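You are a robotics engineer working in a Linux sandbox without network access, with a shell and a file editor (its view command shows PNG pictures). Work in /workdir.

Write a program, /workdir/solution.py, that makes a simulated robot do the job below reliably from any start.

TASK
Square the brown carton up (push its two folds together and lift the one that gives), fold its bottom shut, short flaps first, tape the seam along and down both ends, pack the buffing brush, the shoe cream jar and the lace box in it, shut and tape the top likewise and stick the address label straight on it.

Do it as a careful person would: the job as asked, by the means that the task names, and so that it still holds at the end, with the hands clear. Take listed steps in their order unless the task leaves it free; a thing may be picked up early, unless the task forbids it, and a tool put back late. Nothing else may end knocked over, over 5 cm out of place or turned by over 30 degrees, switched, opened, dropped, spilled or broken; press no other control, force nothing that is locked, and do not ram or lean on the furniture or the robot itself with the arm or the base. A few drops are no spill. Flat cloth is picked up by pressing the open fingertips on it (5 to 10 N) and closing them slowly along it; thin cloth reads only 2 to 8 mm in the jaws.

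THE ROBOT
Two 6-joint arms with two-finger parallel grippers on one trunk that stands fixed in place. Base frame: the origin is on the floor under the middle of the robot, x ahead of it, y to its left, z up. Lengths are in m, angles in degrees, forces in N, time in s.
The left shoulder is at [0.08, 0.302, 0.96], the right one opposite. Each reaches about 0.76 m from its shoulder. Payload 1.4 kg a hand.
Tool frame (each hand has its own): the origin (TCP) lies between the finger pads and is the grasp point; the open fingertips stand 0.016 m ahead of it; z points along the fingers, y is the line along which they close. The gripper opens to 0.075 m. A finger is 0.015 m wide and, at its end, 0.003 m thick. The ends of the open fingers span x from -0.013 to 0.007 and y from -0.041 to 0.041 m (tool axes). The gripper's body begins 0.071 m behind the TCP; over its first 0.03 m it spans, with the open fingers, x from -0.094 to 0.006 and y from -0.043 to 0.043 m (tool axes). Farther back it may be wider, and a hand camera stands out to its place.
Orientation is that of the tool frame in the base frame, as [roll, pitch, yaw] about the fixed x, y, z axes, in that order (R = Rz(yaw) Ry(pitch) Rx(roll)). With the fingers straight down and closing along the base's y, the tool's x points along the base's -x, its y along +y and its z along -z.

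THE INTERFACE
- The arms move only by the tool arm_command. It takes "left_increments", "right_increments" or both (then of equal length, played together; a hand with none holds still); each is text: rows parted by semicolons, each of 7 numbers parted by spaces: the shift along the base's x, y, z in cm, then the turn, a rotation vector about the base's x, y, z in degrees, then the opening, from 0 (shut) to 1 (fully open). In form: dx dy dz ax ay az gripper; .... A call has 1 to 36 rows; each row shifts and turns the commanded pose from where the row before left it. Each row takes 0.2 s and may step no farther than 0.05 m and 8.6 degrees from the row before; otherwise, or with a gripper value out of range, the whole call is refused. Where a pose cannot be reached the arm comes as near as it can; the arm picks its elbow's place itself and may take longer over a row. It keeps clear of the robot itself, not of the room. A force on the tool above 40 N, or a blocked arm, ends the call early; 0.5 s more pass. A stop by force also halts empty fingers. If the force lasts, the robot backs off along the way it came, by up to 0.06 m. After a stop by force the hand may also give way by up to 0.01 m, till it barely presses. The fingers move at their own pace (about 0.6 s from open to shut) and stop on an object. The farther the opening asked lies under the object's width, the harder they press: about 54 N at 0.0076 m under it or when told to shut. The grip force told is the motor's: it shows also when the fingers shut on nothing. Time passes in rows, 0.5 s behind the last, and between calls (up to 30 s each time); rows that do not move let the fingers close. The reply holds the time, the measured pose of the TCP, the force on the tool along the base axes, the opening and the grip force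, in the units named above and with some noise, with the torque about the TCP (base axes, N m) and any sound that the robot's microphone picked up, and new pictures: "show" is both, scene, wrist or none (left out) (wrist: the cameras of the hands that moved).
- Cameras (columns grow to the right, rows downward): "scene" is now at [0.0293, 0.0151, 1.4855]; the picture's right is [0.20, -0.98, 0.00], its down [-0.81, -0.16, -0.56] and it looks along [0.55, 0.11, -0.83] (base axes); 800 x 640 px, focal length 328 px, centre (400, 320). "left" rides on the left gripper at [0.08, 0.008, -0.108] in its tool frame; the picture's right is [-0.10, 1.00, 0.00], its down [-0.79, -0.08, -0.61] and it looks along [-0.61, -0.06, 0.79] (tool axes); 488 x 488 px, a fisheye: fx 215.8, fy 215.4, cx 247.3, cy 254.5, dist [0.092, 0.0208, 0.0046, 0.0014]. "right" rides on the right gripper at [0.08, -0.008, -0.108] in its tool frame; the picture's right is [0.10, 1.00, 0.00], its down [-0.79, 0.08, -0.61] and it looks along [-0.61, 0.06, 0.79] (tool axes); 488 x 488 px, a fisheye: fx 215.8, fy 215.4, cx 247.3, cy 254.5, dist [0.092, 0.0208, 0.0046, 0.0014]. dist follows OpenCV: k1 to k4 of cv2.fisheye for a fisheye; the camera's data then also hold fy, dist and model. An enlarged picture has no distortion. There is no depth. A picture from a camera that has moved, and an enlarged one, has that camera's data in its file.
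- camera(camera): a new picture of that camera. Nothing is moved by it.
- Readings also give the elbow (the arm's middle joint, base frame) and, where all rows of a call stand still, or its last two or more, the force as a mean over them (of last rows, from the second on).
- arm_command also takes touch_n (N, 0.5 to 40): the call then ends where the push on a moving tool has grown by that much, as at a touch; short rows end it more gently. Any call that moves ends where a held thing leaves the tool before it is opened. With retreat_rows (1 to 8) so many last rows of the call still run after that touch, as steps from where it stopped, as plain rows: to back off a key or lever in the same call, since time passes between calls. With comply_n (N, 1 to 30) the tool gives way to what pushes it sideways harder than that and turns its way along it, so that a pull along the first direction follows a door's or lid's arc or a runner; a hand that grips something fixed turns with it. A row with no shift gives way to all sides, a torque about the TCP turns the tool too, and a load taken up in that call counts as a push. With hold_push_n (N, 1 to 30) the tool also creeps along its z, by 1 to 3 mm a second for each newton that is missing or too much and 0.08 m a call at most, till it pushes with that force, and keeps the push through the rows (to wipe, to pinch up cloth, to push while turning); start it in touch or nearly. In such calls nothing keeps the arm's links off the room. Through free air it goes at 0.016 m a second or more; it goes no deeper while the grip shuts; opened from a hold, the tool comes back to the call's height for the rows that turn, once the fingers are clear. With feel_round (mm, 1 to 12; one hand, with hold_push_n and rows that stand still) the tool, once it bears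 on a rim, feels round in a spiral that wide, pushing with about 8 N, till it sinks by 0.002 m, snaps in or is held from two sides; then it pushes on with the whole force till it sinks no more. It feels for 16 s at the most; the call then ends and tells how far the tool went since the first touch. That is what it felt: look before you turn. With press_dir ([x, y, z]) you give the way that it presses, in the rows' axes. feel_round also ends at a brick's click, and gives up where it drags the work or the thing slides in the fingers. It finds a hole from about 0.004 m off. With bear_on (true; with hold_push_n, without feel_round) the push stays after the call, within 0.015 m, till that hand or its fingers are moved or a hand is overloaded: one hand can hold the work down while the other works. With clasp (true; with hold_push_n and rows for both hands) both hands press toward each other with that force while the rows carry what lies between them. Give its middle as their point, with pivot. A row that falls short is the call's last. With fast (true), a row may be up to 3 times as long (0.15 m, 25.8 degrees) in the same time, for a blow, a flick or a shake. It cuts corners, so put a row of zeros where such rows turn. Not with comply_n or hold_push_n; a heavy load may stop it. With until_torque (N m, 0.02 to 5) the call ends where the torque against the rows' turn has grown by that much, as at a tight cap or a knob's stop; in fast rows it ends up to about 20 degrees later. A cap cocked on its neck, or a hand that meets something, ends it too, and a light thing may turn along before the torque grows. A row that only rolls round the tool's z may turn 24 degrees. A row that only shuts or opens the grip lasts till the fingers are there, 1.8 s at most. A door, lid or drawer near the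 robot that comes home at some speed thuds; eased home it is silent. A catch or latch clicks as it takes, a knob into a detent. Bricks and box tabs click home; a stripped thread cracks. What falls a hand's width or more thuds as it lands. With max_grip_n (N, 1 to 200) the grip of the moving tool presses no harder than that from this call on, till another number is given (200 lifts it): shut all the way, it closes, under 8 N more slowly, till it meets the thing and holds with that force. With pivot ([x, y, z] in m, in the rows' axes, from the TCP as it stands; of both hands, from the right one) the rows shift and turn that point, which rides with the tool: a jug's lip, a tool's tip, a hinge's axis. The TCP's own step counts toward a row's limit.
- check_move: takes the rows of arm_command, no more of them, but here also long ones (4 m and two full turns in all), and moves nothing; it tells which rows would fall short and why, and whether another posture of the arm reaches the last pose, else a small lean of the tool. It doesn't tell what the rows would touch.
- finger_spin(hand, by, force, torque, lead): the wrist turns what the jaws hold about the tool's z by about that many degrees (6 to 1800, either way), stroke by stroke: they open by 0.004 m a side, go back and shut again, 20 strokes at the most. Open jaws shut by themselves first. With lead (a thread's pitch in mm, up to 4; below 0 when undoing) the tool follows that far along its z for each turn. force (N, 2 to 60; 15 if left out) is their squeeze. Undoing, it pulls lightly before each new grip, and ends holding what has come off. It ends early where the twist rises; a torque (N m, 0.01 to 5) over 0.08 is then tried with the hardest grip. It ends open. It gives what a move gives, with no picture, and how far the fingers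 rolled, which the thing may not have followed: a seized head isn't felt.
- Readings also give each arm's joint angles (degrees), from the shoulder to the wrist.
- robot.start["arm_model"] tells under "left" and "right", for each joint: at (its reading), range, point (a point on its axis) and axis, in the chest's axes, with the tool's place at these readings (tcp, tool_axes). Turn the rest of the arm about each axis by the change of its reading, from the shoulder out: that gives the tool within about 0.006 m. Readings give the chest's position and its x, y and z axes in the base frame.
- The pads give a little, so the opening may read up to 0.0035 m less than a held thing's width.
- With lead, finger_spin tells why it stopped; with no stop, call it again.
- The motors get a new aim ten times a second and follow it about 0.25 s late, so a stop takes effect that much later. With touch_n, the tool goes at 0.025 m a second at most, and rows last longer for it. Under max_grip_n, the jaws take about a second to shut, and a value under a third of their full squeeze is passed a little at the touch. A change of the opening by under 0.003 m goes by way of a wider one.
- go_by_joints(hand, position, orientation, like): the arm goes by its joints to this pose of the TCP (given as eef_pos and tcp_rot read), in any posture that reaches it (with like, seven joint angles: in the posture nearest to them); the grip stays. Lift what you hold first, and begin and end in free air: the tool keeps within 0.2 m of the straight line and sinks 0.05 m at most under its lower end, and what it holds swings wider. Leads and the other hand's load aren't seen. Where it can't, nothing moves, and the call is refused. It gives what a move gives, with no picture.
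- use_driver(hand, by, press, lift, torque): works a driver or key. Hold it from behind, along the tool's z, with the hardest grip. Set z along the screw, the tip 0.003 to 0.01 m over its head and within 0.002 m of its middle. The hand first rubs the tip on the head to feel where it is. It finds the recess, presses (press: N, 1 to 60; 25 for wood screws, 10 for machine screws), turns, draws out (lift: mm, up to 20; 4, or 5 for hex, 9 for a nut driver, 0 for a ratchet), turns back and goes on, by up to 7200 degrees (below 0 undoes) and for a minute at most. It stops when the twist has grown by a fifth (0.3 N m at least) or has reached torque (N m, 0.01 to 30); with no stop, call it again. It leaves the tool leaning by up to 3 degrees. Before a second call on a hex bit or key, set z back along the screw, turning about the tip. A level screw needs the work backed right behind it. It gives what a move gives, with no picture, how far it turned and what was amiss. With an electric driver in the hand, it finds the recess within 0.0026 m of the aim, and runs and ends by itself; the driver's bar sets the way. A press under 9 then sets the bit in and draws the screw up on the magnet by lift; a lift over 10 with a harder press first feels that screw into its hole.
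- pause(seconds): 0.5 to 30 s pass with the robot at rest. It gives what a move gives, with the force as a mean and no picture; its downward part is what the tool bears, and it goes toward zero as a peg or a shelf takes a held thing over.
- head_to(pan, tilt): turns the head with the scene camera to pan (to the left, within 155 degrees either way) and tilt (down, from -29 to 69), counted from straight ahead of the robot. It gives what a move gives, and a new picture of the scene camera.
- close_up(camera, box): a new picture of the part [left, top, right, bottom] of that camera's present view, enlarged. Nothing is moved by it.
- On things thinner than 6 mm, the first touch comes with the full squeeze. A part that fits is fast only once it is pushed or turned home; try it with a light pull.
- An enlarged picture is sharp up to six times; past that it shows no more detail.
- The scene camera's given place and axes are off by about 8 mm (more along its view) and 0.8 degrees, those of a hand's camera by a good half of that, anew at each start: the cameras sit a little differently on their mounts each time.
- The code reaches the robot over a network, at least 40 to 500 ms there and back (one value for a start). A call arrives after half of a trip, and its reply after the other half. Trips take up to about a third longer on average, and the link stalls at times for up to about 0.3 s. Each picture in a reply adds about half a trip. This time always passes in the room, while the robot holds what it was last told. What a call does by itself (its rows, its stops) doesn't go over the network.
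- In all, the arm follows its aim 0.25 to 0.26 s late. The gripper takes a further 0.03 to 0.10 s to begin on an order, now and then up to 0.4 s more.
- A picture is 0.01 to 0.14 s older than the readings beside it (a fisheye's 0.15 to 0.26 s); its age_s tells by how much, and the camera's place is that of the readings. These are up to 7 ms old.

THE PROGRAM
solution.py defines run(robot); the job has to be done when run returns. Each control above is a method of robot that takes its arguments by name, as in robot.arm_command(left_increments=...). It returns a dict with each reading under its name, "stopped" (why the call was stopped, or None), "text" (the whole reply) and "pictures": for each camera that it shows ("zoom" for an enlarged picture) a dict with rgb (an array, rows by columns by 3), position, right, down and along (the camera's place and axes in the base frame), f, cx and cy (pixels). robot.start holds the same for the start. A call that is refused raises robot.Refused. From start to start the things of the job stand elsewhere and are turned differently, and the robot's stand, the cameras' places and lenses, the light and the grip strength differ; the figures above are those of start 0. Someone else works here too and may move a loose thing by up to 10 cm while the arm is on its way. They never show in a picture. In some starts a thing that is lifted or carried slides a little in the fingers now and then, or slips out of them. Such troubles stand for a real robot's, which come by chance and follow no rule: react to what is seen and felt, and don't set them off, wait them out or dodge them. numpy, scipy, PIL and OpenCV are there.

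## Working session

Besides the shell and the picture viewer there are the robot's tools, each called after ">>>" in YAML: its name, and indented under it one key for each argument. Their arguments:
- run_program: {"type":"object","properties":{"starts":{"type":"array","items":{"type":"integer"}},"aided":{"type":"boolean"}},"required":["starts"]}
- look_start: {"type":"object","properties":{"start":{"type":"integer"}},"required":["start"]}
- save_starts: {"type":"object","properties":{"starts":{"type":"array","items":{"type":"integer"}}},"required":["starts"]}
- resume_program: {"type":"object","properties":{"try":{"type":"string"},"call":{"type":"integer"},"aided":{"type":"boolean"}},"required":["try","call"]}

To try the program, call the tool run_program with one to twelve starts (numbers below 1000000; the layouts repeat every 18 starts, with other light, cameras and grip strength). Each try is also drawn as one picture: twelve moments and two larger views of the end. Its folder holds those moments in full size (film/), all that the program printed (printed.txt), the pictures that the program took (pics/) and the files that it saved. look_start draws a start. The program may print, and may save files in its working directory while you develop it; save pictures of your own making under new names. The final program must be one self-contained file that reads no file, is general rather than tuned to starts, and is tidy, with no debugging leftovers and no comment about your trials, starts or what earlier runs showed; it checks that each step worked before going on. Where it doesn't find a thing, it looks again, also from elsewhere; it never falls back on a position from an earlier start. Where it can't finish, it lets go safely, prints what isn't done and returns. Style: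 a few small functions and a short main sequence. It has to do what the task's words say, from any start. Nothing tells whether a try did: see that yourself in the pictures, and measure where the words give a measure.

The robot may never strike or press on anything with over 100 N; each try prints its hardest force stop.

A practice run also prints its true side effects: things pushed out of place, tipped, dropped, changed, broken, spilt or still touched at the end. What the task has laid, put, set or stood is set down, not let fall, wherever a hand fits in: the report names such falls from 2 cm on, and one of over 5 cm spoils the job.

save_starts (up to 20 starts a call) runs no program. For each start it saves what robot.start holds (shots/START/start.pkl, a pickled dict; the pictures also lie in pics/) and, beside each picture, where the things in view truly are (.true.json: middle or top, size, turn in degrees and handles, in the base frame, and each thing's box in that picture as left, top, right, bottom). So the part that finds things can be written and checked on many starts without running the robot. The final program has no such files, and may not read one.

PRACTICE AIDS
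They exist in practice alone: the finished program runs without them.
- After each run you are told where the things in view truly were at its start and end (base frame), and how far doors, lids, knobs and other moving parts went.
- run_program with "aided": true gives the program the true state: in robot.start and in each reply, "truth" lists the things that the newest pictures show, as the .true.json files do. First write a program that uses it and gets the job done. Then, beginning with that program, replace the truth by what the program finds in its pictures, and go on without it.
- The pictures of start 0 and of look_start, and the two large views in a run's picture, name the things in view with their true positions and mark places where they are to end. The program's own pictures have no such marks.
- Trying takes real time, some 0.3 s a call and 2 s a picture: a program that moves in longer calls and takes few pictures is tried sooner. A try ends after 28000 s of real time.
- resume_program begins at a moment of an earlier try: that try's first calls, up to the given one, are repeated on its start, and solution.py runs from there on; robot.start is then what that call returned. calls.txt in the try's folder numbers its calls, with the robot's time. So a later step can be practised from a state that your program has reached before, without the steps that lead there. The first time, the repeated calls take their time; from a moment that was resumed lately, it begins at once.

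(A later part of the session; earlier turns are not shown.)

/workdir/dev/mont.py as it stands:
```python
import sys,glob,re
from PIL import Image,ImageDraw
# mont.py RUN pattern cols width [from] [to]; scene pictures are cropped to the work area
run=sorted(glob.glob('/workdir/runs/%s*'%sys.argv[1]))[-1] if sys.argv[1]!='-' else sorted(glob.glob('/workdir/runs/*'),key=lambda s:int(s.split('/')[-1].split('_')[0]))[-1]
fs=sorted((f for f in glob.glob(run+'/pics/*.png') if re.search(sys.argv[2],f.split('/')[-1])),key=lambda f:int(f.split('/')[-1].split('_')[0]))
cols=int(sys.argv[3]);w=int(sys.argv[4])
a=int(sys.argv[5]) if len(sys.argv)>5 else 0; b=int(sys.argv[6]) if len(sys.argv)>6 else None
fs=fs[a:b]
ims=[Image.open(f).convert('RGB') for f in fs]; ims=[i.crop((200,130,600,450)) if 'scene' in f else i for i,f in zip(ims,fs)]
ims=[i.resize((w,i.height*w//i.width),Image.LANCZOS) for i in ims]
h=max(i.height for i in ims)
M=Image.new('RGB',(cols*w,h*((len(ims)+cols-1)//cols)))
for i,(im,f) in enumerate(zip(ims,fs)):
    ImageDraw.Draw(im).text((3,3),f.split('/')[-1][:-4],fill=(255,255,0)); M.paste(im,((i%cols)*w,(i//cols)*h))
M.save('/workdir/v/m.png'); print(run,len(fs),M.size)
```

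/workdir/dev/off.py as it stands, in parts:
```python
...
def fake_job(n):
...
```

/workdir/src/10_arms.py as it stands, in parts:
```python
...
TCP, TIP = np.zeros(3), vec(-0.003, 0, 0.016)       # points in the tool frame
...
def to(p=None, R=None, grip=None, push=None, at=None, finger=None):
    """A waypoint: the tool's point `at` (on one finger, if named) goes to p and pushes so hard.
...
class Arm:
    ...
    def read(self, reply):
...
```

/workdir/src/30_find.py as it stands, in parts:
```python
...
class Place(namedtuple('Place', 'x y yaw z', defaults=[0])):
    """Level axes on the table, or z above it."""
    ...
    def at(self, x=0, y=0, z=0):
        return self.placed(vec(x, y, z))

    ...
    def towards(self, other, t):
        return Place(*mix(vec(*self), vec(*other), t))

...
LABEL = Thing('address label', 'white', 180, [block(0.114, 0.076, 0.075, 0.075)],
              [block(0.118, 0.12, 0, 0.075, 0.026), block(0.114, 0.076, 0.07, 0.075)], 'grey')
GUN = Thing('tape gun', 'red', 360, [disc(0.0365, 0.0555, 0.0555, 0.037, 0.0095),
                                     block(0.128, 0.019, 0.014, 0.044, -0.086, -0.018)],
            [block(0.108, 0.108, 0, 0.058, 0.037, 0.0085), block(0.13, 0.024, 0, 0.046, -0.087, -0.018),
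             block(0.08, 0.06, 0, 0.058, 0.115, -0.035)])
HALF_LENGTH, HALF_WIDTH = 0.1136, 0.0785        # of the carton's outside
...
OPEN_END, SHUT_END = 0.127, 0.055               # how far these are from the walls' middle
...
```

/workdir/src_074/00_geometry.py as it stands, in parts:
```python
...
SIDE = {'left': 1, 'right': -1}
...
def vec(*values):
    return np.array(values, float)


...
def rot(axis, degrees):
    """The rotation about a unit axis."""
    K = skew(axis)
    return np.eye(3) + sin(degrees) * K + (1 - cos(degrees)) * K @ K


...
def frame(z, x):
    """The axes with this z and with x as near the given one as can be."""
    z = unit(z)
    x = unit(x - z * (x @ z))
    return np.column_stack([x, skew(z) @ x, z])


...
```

View /workdir/v/a.png

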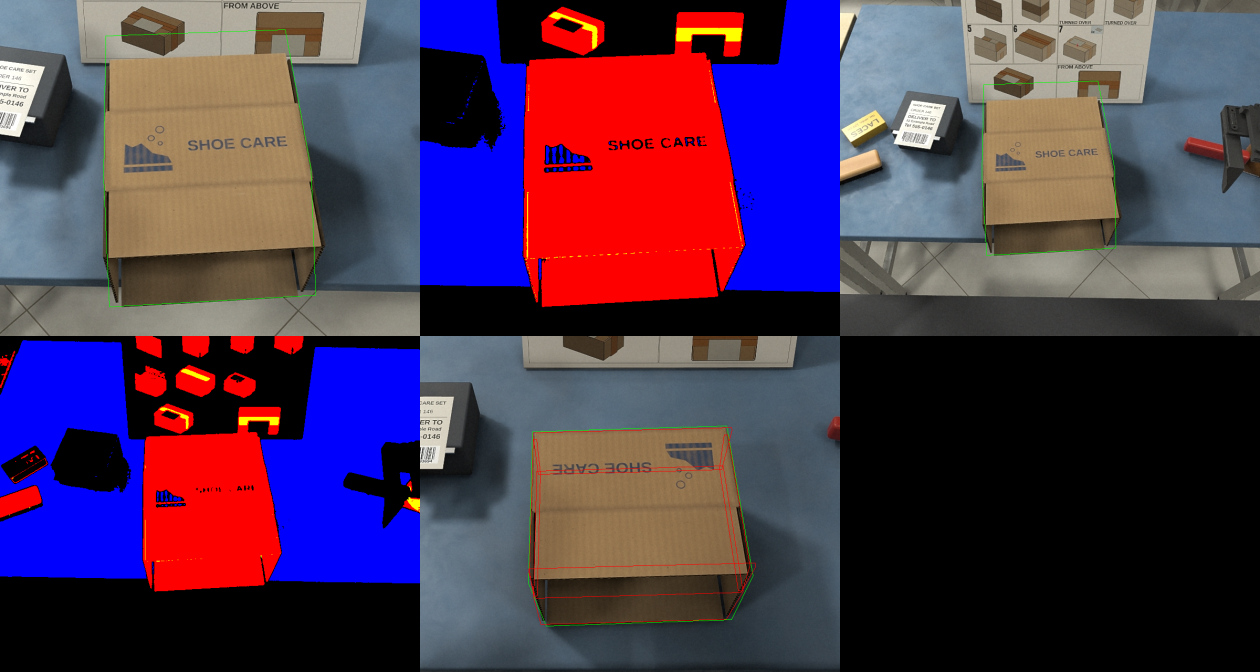

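```bash
cd /workdir; cp -r src src_075; cat > /tmp/t3.py <<'E'
exec(open('/workdir/dev/off.py').read())
def ease(job,turns,start,end,hand):
    shut,middle=turns>1,0.01*(turns<3)
    def pose(hand,t,up=0,out=0,style=None):
        s, place = SIDE[hand], start.towards(end, t)
        dip, inwards = style
        R = place.axes @ rot(Y, 90 * (turns - 1 + t))
        height = abs(R[2, 2]) * HALF_WIDTH + max(R[2, 0] * (SHUT_END if shut else OPEN_END), -R[2, 0] * OPEN_END)
        z = rot(Z, -s * inwards) @ X
        return to(place.at(z=height + up) + R @ vec(middle, s * (HALF_LENGTH + out), 0), place.axes @ rot(Y, dip + 90 * t) @ frame(z, np.cross(z, s * Z)), 0.85, at=TIP)
    away = (1, 0.06, 0.025) if turns == 3 else (1, 0.03, 0.05)
    marks = (0, 0.04, 0.05), (0,), (0.4, 0.018), (0.7, 0.018), (1, 0.018), (1, 0, 0.015), away
    return max((job.ease(hand,[pose(hand,*m,style=st) for m in marks]),st) for st in product(range(15,55,5),(35,45,55)))
for n in range(18):
    job=fake_job(n); job.places={LABEL:job.places[LABEL],GUN:job.gun_stand}; T=job.turning_spot; F=job.flat_spot
    def e(turns,a,b): return '%3.0f/%2.0f'%tuple(ease(job,turns,a,b,h)[0] for h in SIDE)
    S=Place(*F.at(y=0.04)[:2],F.yaw)
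    print(n,'label %.2f %.2f %3.0f'%job.places[LABEL][:3],'flat %.2f %.2f %2.0f'%F[:3],'|1',e(1,S,T),'|',' | '.join(e(2,T,M)+' '+e(3,M,T) for M in (T,Place(max(T.x,0.40),-0.07,0),Place(0.43,-0.09,0))))
E
python3 /tmp/t3.py
```

```text
0 label 0.59 0.42  14 flat 0.40 -0.05  0 |1  13/ 5 |  11/13  11/10 |   7/12   9/11 |   6/ 5   8/14
1 label 0.50 0.29  15 flat 0.36 -0.05  0 |1  12/ 6 |   9/16   9/ 9 |   7/ 8   8/14 |   5/ 5   7/18
2 label 0.53 0.34   0 flat 0.36 -0.05  0 |1  12/ 6 |   9/16   9/ 9 |   7/ 8   8/14 |   5/ 5   7/18
3 label 0.57 0.34  -7 flat 0.41 -0.05  0 |1  13/ 4 |  11/13  12/10 |   8/12   9/12 |   6/ 7   8/13
4 label 0.48 0.34   0 flat 0.36 -0.05  0 |1  12/ 6 |   9/16   9/ 9 |   7/ 8   8/14 |   5/ 5   7/18
5 label 0.63 0.27   0 flat 0.43 -0.05  0 |1  13/ 6 |  12/13  12/10 |   9/10  11/12 |   6/ 8   9/12
6 label 0.66 0.22  14 flat 0.40 -0.05  0 |1  13/ 5 |  11/13  11/10 |   7/12   9/11 |   6/ 5   8/14
7 label 0.43 0.34  -1 flat 0.36 -0.05  0 |1  10/ 6 |   9/16   9/ 9 |   7/ 8   8/14 |   5/ 5   7/18
8 label 0.58 0.34   0 flat 0.39 -0.05  0 |1  13/ 6 |  11/14  11/10 |   7/11   8/11 |   5/ 5   8/15
9 label 0.53 0.23   0 flat 0.36 -0.05  0 |1  12/ 6 |   9/16   9/ 9 |   7/ 8   8/14 |   5/ 5   7/18
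10 label 0.48 0.23   0 flat 0.36 -0.05  8 |1   7/10 |   9/16   2/ 9 |   2/ 8   3/14 |   4/ 5   4/18
11 label 0.48 0.23   0 flat 0.36 -0.05  8 |1   7/10 |   9/16   2/ 9 |   2/ 8   3/14 |   4/ 5   4/18
12 label 0.48 0.28   0 flat 0.36 -0.08  0 |1  10/ 6 |   9/16   7/ 9 |   7/ 8   8/14 |   5/ 5   7/18
13 label 0.50 0.19  -4 flat 0.36 -0.05  4 |1  10/ 7 |   9/16   4/ 9 |   0/ 8   6/14 |   0/ 5   6/18
14 label 0.52 0.24  -8 flat 0.40 -0.05  8 |1   5/10 |   8/13   3/10 |   7/12   3/12 |   5/ 6   3/13
15 label 0.64 0.34 -22 flat 0.40 -0.05  0 |1  13/ 5 |  11/13  11/10 |   7/12   9/11 |   6/ 5   8/14
16 label 0.57 0.21  13 flat 0.36 -0.05  0 |1  12/ 6 |   9/16   9/ 9 |   7/ 8   8/14 |   5/ 5   7/18
17 label 0.54 0.30  31 flat 0.36 -0.05  0 |1  12/ 6 |   9/16   9/ 9 |   7/ 8   8/14 |   5/ 5   7/18
```

```bash
cd /workdir; awk '/== 12/{p=1} p' runs/075_start10/log.txt | grep -E "roll |gun|touched|carton|FAILED|snap|== " | sed -n '1,75p' | cut -c1-130 | awk 'NR%2==1 || !/roll/'
```

```text
[229 t462] == 12 tape the bottom real 607
[230 t462]   carton (449 -112 44) [20. -0. 85. 85.] 0.72 0.006 spill 0.05 true (454 -106 43) z866 tilt 90 Kw:91 fb:18 lb:85 lw:89 
[241 t482]   carton (448 -118 47) [90. 17. 85. 85.] 0.81 0.008 spill 0.03 true (453 -112 46) z866 tilt 90 Kb:18 Kw:91 fb:90 lb:90 
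[247 t495]   carton (446 -120 46) [54. 55. 90. 90.] 0.72 0.011 spill 0.01 true (451 -115 46) z866 tilt 90 Kb:90 Kw:91 fb:90 ft:3 l
[252 t504]   locate tape gun wrist (486 -489 -104) 0.96 0.00 true (497 -483 -104) z769 tilt 0
[257 t511]   picked tape gun gap 0.0218
[261 t518]   carton (446 -120 46) [54. 56. 90. 90.] 0.72 0.011 spill 0.01 true (451 -115 46) z866 tilt 90 Kb:90 Kw:91 fb:90 lb:93 
[264 t522]   gun -4 1 -10 pitch 3.6 now 10 -173 -31 true 9 -177 -30 tilt [-0.   0.1  1.1]
[267 t527]     roll -126 -50 e88 N0.0 at -3 -124 -52 steer [ 0.4 -0.  -0.1] rips 0 
[269 t529]     roll -126 -50 e88 N1.8 at -2 -126 -52 steer [ 0.9  0.  -0.1] rips 0 
[271 t530]   touched -4 1 -11 pitch 3.6 now -0 -128 -50 true -1 -127 -49 tilt [-0.   0.2  0.4]
[273 t532]     roll -126 -40 e88 N4.5 at -0 -130 -43 steer [0.4 0.  0.6] rips 1 
[275 t535]     roll -126 -19 e88 N4.5 at 1 -130 -19 steer [ 0.2 -0.   0.7] rips 2 
[279 t540]     roll -99 16 e88 N0.0 at -1 -98 15 steer [ 0.2 -0.   0. ] rips 3 
[281 t542]     roll -99 16 e88 N1.8 at -0 -98 16 steer [ 0.5 -0.1  0. ] rips 3 
[283 t543]   touched -6 1 -10 pitch 3.6 now 1 -99 16 true -2 -102 14 tilt [ 0.  -0.1  1.6]
[286 t547]     roll -89 16 e88 N6.0 at -0 -97 17 steer [0.2 0.4 0. ] rips 4 
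[289 t550]     roll -70 16 e88 N6.0 at -1 -71 17 steer [0.4 0.9 0. ] rips 6 RIP
[291 t553]     roll -50 16 e88 N6.0 at -0 -50 18 steer [0.5 0.9 0. ] rips 7 RIP
[295 t560]     roll -40 16 e88 N6.0 at 0 -39 18 steer [0.4 0.9 0. ] rips 7 
[297 t562]     roll -20 16 e84 N6.0 at -1 -19 19 steer [0.6 0.7 0. ] rips 8 
[299 t564]     roll -10 16 e82 N6.0 at -1 -10 19 steer [0.9 0.7 0. ] rips 9 
[301 t566]     roll 11 16 e72 N6.0 at 0 11 19 steer [0.9 0.6 0. ] rips 10 
[303 t569]     roll 32 16 e61 N6.0 at 2 34 20 steer [0.4 0.6 0. ] rips 11 
[305 t571]     roll 54 16 e50 N6.0 at 0 53 19 steer [-0.1  0.8  0. ] rips 12 
[307 t574]     roll 75 16 e40 N6.0 at -1 76 19 steer [-0.1  0.9  0. ] rips 13 
[310 t578]   gun -10 -2 -18 pitch 5.5 now 10 85 16 true -0 76 13 tilt [ 0.3 -1.8  1.7]
[312 t581]     roll 75 16 e36 N1.8 at 1 75 16 steer [0.2 0.2 0. ] rips 13 
[314 t583]     roll 75 16 e36 N3.2 at 2 76 16 steer [-0.3  0.5  0. ] rips 13 
[315 t583]   touched -11 -2 -17 pitch 5.5 now 2 76 16 true -9 67 14 tilt [ 0.3 -1.8  1.8]
[316 t585]     roll 75 16 e36 N5.5 at 2 76 18 steer [-0.9  0.8  0. ] rips 13 
[319 t588]     roll 93 16 e36 N5.5 at -3 90 19 steer [-1.   1.5  0. ] rips 14 
[324 t595]     roll 126 -8 e36 N0.0 at 4 134 -11 steer [-1.4 -0.   0.5] rips 14 
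[326 t597]     roll 126 -8 e36 N1.8 at -3 127 -14 steer [-1.4  0.   0.5] rips 15 
[329 t599]   touched -3 4 -18 pitch 5.5 now -3 128 -14 true -17 125 -14 tilt [ 0.4 -2.3  2.4]
[332 t602]     roll 126 -17 e36 N4.5 at -2 129 -19 steer [-0.7 -0.   0.5] rips 15 
[334 t605]     roll 126 -36 e36 N4.5 at -1 128 -37 steer [-0.1 -0.   0.4] rips 16 
[336 t607]     roll 126 -55 e36 N4.5 at -0 129 -54 steer [0.3 0.  0.1] rips 17 
[342 t620]   >> ['heard: snap']
[352 t640]   carton (447 -119 46) [54. 56. 90. 90.] 0.95 0.011 spill 0.03 true (453 -115 46) z866 tilt 90 Kb:90 Kw:91 fb:90 lb:90 
[352 t640] == 13 turn it straight real 894
[353 t640]   carton (447 -119 46) [54. 56. 90. 90.] 0.95 0.011 spill 0.03 true (453 -115 46) z866 tilt 90 Kb:90 Kw:91 fb:90 lb:90 
[360 t660]   carton (362 -48 2) [90. 90. 90. 90.] 0.97 0.006 spill 0.00 true (370 -45 2) z866 tilt 90 Kb:90 fb:90 lb:90 lw:89 rb:9
[360 t660] == 14 lay it on its side real 915
[361 t660]   carton (362 -48 1) [90. 90. 90. 90.] 0.97 0.006 spill 0.00 true (370 -45 2) z866 tilt 90 Kb:90 fb:90 lb:90 lw:89 rb:9
[370 t684]   carton (364 -46 0) [2.] 0.94 0.020 spill 0.00 true (374 -41 1) z895 tilt 180 Kb:90 fb:90 lb:90 lw:89 rw:89
[370 t684] == 15 stand it upright real 942
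[371 t684]   carton (364 -46 0) [2.] 0.94 0.021 spill -0.00 true (374 -41 1) z895 tilt 180 Kb:90 fb:90 lb:90 lw:89 rw:89
```

```bash
cd /workdir; grep -hE "  gun |touched" runs/075_start{3,6}/log.txt runs/074_*/log.txt | cut -c1-120 | head -40; ls runs/075_start10/pics | grep -E "^3[0-9][0-9].*png" | tr '\n' ' '; python3 dev/mont.py 075_start10 '^3[0-6].*zoom' 2 600 -2
```

```text
[275 t481]   gun -1 2 0 pitch 0.7 now -2 -175 -31 true -1 -177 -32 tilt [ 0.1 -0.3  1.2]
[282 t487]   touched -4 -1 1 pitch 0.7 now -1 -128 -49 true -1 -131 -52 tilt [ 0.  -0.   0.7]
[294 t498]   touched -3 -1 1 pitch 0.7 now 1 -100 17 true -0 -104 14 tilt [ 0.1 -0.3  1.1]
[363 t603]   gun -2 3 2 pitch 1.0 now -2 -175 -30 true -5 -178 -31 tilt [ 0.  -0.3  1.1]
[370 t610]   touched -5 0 3 pitch 1.0 now 0 -129 -48 true -2 -129 -51 tilt [ 0.  -0.   0.1]
[382 t621]   touched -4 0 3 pitch 1.0 now 2 -99 17 true -3 -103 14 tilt [ 0.1 -0.8  1.1]
[451 t725]   gun -2 2 -1 pitch 1.0 now 1 -177 -30 true -8 -178 -30 tilt [ 0.1 -0.6  1.1]
[458 t732]   touched -5 0 -0 pitch 1.0 now -0 -128 -48 true -10 -129 -50 tilt [ 0.1 -0.5  0.4]
[470 t743]   touched -4 0 -0 pitch 1.0 now 2 -99 17 true -8 -104 13 tilt [ 0.1 -0.4  0.9]
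[313 t543]   gun -4 6 4 pitch 0.4 now -5 -180 -29 true -7 -180 -31 tilt [-0.   0.   1.3]
[320 t550]   touched -11 0 6 pitch 0.4 now -0 -128 -48 true -0 -129 -55 tilt [-0.   0.1 -0. ]
[332 t561]   touched -5 -0 6 pitch 0.4 now -2 -96 17 true -2 -99 14 tilt [-0.   0.   0.9]
[358 t589]   gun -7 1 -3 pitch 1.9 now 9 77 19 true -1 70 13 tilt [ 0.3 -1.7  0.6]
[363 t593]   touched -5 -0 -3 pitch 1.9 now -2 77 17 true -11 71 13 tilt [ 0.3 -1.6  0.7]
[416 t680]   gun -4 5 1 pitch 0.1 now -0 -179 -29 true -4 -180 -31 tilt [ 0.  -0.1  1.2]
[424 t687]   touched -9 1 3 pitch 0.1 now 2 -128 -42 true -1 -130 -50 tilt [-0.   0.1  0.5]
[437 t698]   touched -3 1 3 pitch 0.1 now -3 -97 17 true -6 -97 14 tilt [ 0.  -0.2  0.3]
[509 t802]   gun -3 1 -6 pitch 2.4 now 6 -175 -32 true 1 -179 -37 tilt [-0.   0.1  0.8]
[516 t808]   touched -5 -2 -5 pitch 2.4 now 1 -129 -48 true -3 -130 -55 tilt [-0.   0.1 -0. ]
[529 t820]   touched 1 -2 -5 pitch 2.4 now -2 -94 17 true -8 -99 14 tilt [ 0.1 -0.5  0.6]
[256 t502]   gun roller in gun -6 0 -11 now 10 -160 -35
[271 t471]   gun roller in gun 8 0 -3 now 3 -159 -48
[329 t554]   gun roller in gun -4 0 -10 now 8 -157 -41
[370 t720]   gun roller in gun -11 -0 -5 now 6 -162 -29
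305_zoom.png 308_zoom.png 315_scene.png 327_scene.png 355_zoom.png 360_scene.png 374_scene.png 398_zoom.png 399_zoom.png /workdir/runs/075_start10 2 (1200, 480)
```

View /workdir/v/m.png

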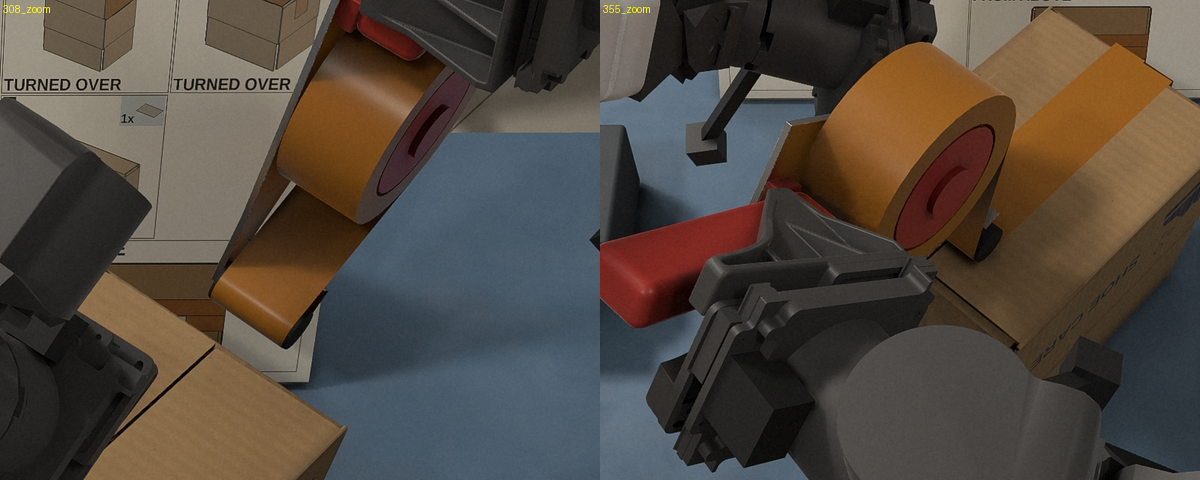

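```bash
cd /workdir; cat > /tmp/t3.py <<'E'
exec(open('/workdir/dev/off.py').read())
def ease(job,turns,start,end,hand):
    shut=turns>1
    def pose(hand,t,up=0,out=0,style=None):
        s, place = SIDE[hand], start.towards(end, t)
        dip, inwards = style
        R = place.axes @ rot(Y, 90 * (turns - 1 + t)); turned=place.axes @ rot(Y, 90*t)
        height = abs(R[2, 2]) * HALF_WIDTH + max(R[2, 0] * (SHUT_END if shut else OPEN_END), -R[2, 0] * OPEN_END)
        z = rot(Z, -s * inwards) @ X
        return to(place.at(z=height + up) + turned @ vec(-0.01*(turns-1), s * (HALF_LENGTH + out), 0), turned @ rot(Y, dip) @ frame(z, np.cross(z, s * Z))@rot(Z,-3*s), 0.9, at=TIP)
    away = (1, 0.06, 0.025) if turns == 3 else (1, 0.03, 0.05)
    marks = (0, 0.04, 0.05), (0,), (0.4, 0.018), (0.7, 0.018), (1, 0.018), (1, 0, 0.015), away
    return max((job.ease(hand,[pose(hand,*m,style=st) for m in marks]),st) for st in product(range(15,55,5),(35,45,55)))
for n in (0,1,5,10,12,13,14):
    job=fake_job(n); job.places={LABEL:job.places[LABEL],GUN:job.gun_stand}; T=job.turning_spot; F=job.flat_spot
    def e(turns,a,b): return '%3.0f/%2.0f'%tuple(ease(job,turns,a,b,h)[0] for h in SIDE)
    S=Place(*F.at(y=0.04)[:2],F.yaw)
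    print(n,'label %.2f %.2f %3.0f'%job.places[LABEL][:3],'|1',e(1,S,T),e(1,S._replace(x=S.x-0.025,yaw=-10),T),e(1,T._replace(x=T.x+0.03),T),'|',' | '.join(e(2,T,M)+' '+e(3,M,T) for M in (T,Place(max(T.x,0.385),-0.045,0),Place(max(T.x,0.40),-0.055,0),Place(max(T.x,0.40),-0.06,-8),Place(max(T.x,0.40),-0.06,8))))
print(ease(job,1,S,T,'right'),ease(job,2,T,T,'left'),ease(job,3,T,T,'left'))
E
python3 /tmp/t3.py; cat dev/dry.py
```

```text
0 label 0.59 0.42  14 |1  10/ 4  10/-8   9/ 8 |   8/13   8/ 9 |   8/13   8/ 9 |   6/13   7/12 |   9/19  12/ 2 |  -1/ 2  -1/12
1 label 0.50 0.29  15 |1  10/ 4  10/-7   7/ 8 |   6/14   6/11 |   7/12   6/12 |   6/ 8   6/12 |   6/15  10/ 8 |  -2/-1  -3/16
5 label 0.63 0.27   0 |1  10/ 4  11/-7  10/ 7 |   9/11   9/ 7 |   9/11   9/ 7 |   8/10   8/ 8 |   8/18  12/ 2 |  -1/ 1   0/12
10 label 0.48 0.23   0 |1   4/ 8  10/-8   7/ 8 |   6/14   6/11 |   1/12   6/12 |   0/ 8   6/12 |   1/15   8/ 8 |  -2/-1  -3/16
12 label 0.48 0.28   0 |1   7/ 4  10/-6   7/ 8 |   6/14   6/11 |   7/12   6/12 |   6/ 8   6/12 |   5/15  10/ 8 |  -2/-1  -3/16
13 label 0.50 0.19  -4 |1   7/ 4  10/-7   7/ 8 |   6/14   4/11 |   4/12   5/12 |   0/ 8   5/12 |   0/15   8/ 8 |  -2/-1  -3/16
14 label 0.52 0.24  -8 |1   3/ 8  10/-9   9/ 8 |   6/13   4/ 9 |   6/13   4/ 9 |   6/12   4/11 |   3/19   5/ 1 |  -1/ 3  -1/13
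(np.float64(7.959956129128216), (20, 55)) (np.float64(6.400335458352598), (35, 55)) (np.float64(3.568266237349588), (35, 55))
# kinematic dry run of all layouts: margins and clearances
exec(open('/workdir/dev/off.py').read())
import inspect
G=globals(); REC={}; CUR=dict(job=None,step='')
class FakeRobot:
    Refused=Exception
def where():
    names=[(f.function,f.lineno) for f in inspect.stack(0) if f.filename.startswith('src/') and f.filename[4:6] in('40','50','60','70')]
    return '%s:%d'%names[0]+('<'+names[1][0] if len(names)>1 else '')
def note(kind,val,limit,txt=''):
    if val<limit:
        k=(CUR['step'],kind,where()); 
        if val<REC.get(k,(99,))[0]: REC[k]=(val,txt)
def fread(a,reply):
    pass
_cmd=Arm.command
def fcmd(a):
    r=_cmd(a); job=CUR['job']; p=a.p-a.R@a.point(); a.true_p,a.true_R,a.true_q=p,a.R,a.q; a.gap=a.grip*OPENING
    held=job.held.get(a.hand)
    if held: a.gap=held[1].width
    q=a.q; m=np.minimum(q-LIMITS[:,0],LIMITS[:,1]-q); note('limit '+a.hand[0],m.min(),1.5,'J%d'%(m.argmin()+1)); note('straight '+a.hand[0],q[2]-14,8)
    balls=hand_balls(a.hand,p,a.R,max(a.grip,a.gap/OPENING)); a.balls=balls
    for t,pl in job.places.items():
        if t is FLAT or t is CUR.get('but') or t in [h[0] for h in job.held.values()]: continue
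        d=distance(balls[:,:3],pl,t.bulk)-balls[:,3]; note('near %s %s'%(a.hand[0],t.name.split()[-1]),1000*d.min(),6,'b%d'%d.argmin())
    o=job.bot.arms[OTHER[a.hand]]
    if hasattr(o,'balls'): note('hands',1000*(norm(balls[:,None,:3]-o.balls[None,:,:3])-balls[:,3,None]-o.balls[None,:,3]).min(),8)
    if job.carton is not None and job.turns%2:
        c=job.carton._replace(z=0); note('carton '+a.hand[0],1000*(distance(balls[8:,:3],c,[block(2*HALF_WIDTH,2*HALF_LENGTH,0,job.carton.z)])-balls[8:,3]).min(),3 if 'pack' not in CUR['step'] else -99)
    if job.carton is not None and where().startswith(('tip_over','slide','pack','tape','stick','square','pick','hover','take_label')) and any(f.function=='travel' for f in inspect.stack(0)):
        c=job.carton._replace(z=0); up=job.turns%2; top=(job.carton.z+FLAP*(job.folds[0]<80)) if up else 2*HALF_WIDTH
        note('travel '+a.hand[0],1000*(distance(balls[:,:3],c,[block(2*HALF_WIDTH if up else 0.254,2*HALF_LENGTH,0,top)])-balls[:,3]).min(),10)
    if held:
        th,g=held; R=a.R@g.R.T; pts=p+(np.vstack(th.bulk)-g.p)@R.T
        if th is GUN and job.carton and job.turns%2 and where().startswith(('tape','put','cut','hover','take')): note('gun-carton',1000*distance(pts,job.carton._replace(z=0),[block(2*HALF_WIDTH,2*HALF_LENGTH,0,job.carton.z)]).min(),30)
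        for t,pl in job.places.items():
            if t is not FLAT and t is not th: note('load %s-%s'%(th.name.split()[-1],t.name.split()[-1]),1000*distance(pts,pl,t.bulk).min(),3)
    return r
Arm.command=fcmd
Bot.send=lambda *a,**k: None; Bot.pause=lambda *a,**k: None; Bot.heard=lambda *a: False
def require(c,msg):
    if not c and ('reach' in msg): raise Failed(msg)
def carton_near(job):
    if job.carton is None: return
    parts=np.vstack(job.carton_parts((*job.carton[:3],*(job.folds if job.turns%2 else [0]))))
    for t,pl in job.places.items():
        if t is not FLAT and t not in [h[0] for h in job.held.values()]: note('carton-'+t.name.split()[-1],1000*distance(parts,pl,t.bulk).min(),12)
Job.see_carton=lambda j,*a,**k: (carton_near(j),(None,vec(0,0,0,0)))[1]
Job.find=lambda j,t,*a,**k: j.places[t]
Taper.see_gun=lambda t,**k: setattr(t,'ray',unit(vec(.6,-.3,-.7)))
def look_down(job,hand,thing): return job.places[thing]
def see_flat(job):
    f=job.places[FLAT]
    if CUR.get('dragged'):
        g=job.flat_spot; f=job.places[FLAT]=Place(g.x,g.y,f.yaw+np.clip(g.yaw-f.yaw,-25,25))
    CUR['dragged']=1; out=f.placed(np.array([(x,y,0.006) for x in np.linspace(-.127,.127,9) for y in np.linspace(-.185,.185,13)]))
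    for t,pl in job.places.items():
        if t is not FLAT: note('flat-'+t.name.split()[-1],1000*distance(out,pl,t.bulk).min(),5)
    return f
def wrapbut(name,which):
    old=G[name]
    def new(job,*a,**k):
        keep=CUR.get('but'); CUR['but']=which(job,*a); r=old(job,*a,**k); CUR['but']=keep; return r
    G[name]=new
wrapbut('pick',lambda j,t,*a:t); wrapbut('put',lambda j,h,*a:j.held[h][0]); wrapbut('take_label',lambda j:LABEL)
_put=put
def put(job,hand,place):
    if CUR['step'].startswith(('make room','lay the tape')): MOVES.append('%s>(%.0f %.0f %.0f)'%(job.held[hand][0].name.split()[-1],place.x*1e3,place.y*1e3,place.yaw))
    return _put(job,hand,place)
def fake_bot():
    b=Bot.__new__(Bot); b.arms={}
    for h in SIDE:
        p,R=tool_pose(h,READY); b.arms[h]=Arm(h,{h+'_eef_pos':p,h+'_tcp_rot':Rotation.from_matrix(R).as_euler('xyz',degrees=True),h+'_finger_gap':0.075,h+'_grip_force':0,h+'_joint angles':np.insert(READY,2,0)})
    b.left,b.right=b.arms.values(); return b
def crack(bot,along,_c=crack):
    bot.right.p=bot.right.p-along*0.025; bot.right.true_p=bot.right.p-bot.right.R@bot.right.point(); _c(bot,along)
args=sys.argv[1:]; first,last=(int(x) for x in args[0].split(':')) if args else (1,99)
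ALL={}
for n in ([int(a) for a in args[1:]] or range(18)):
    job=fake_job(n); job.bot=fake_bot(); job.bot.places=job.places; CUR.update(job=job,dragged=0); REC.clear(); MOVES=[]; t0=time.time(); fail=''
    for i,(name,step,*a) in list(enumerate(STEPS))[1:last]:
        CUR['step']=name
        if i==first: REC.clear()
        try: step(job,*a)
        except Failed as e:
            import traceback; fail='FAILED %s %s %s'%(name,e,[(f.name,f.lineno) for f in traceback.extract_tb(e.__traceback__) if f.filename[4:6] in('40','50','60','70')]); break
    print(n,'flat %.0f %.0f'%(job.flat_spot.x*1e3,job.flat_spot.y*1e3),' '.join(MOVES),'%.0fs'%(time.time()-t0),fail)
    for k,v in REC.items(): ALL.setdefault(k,[]).append('%d:%.0f%s'%(n,*v))
for k,v in ALL.items(): print(k,' '.join(v))
```

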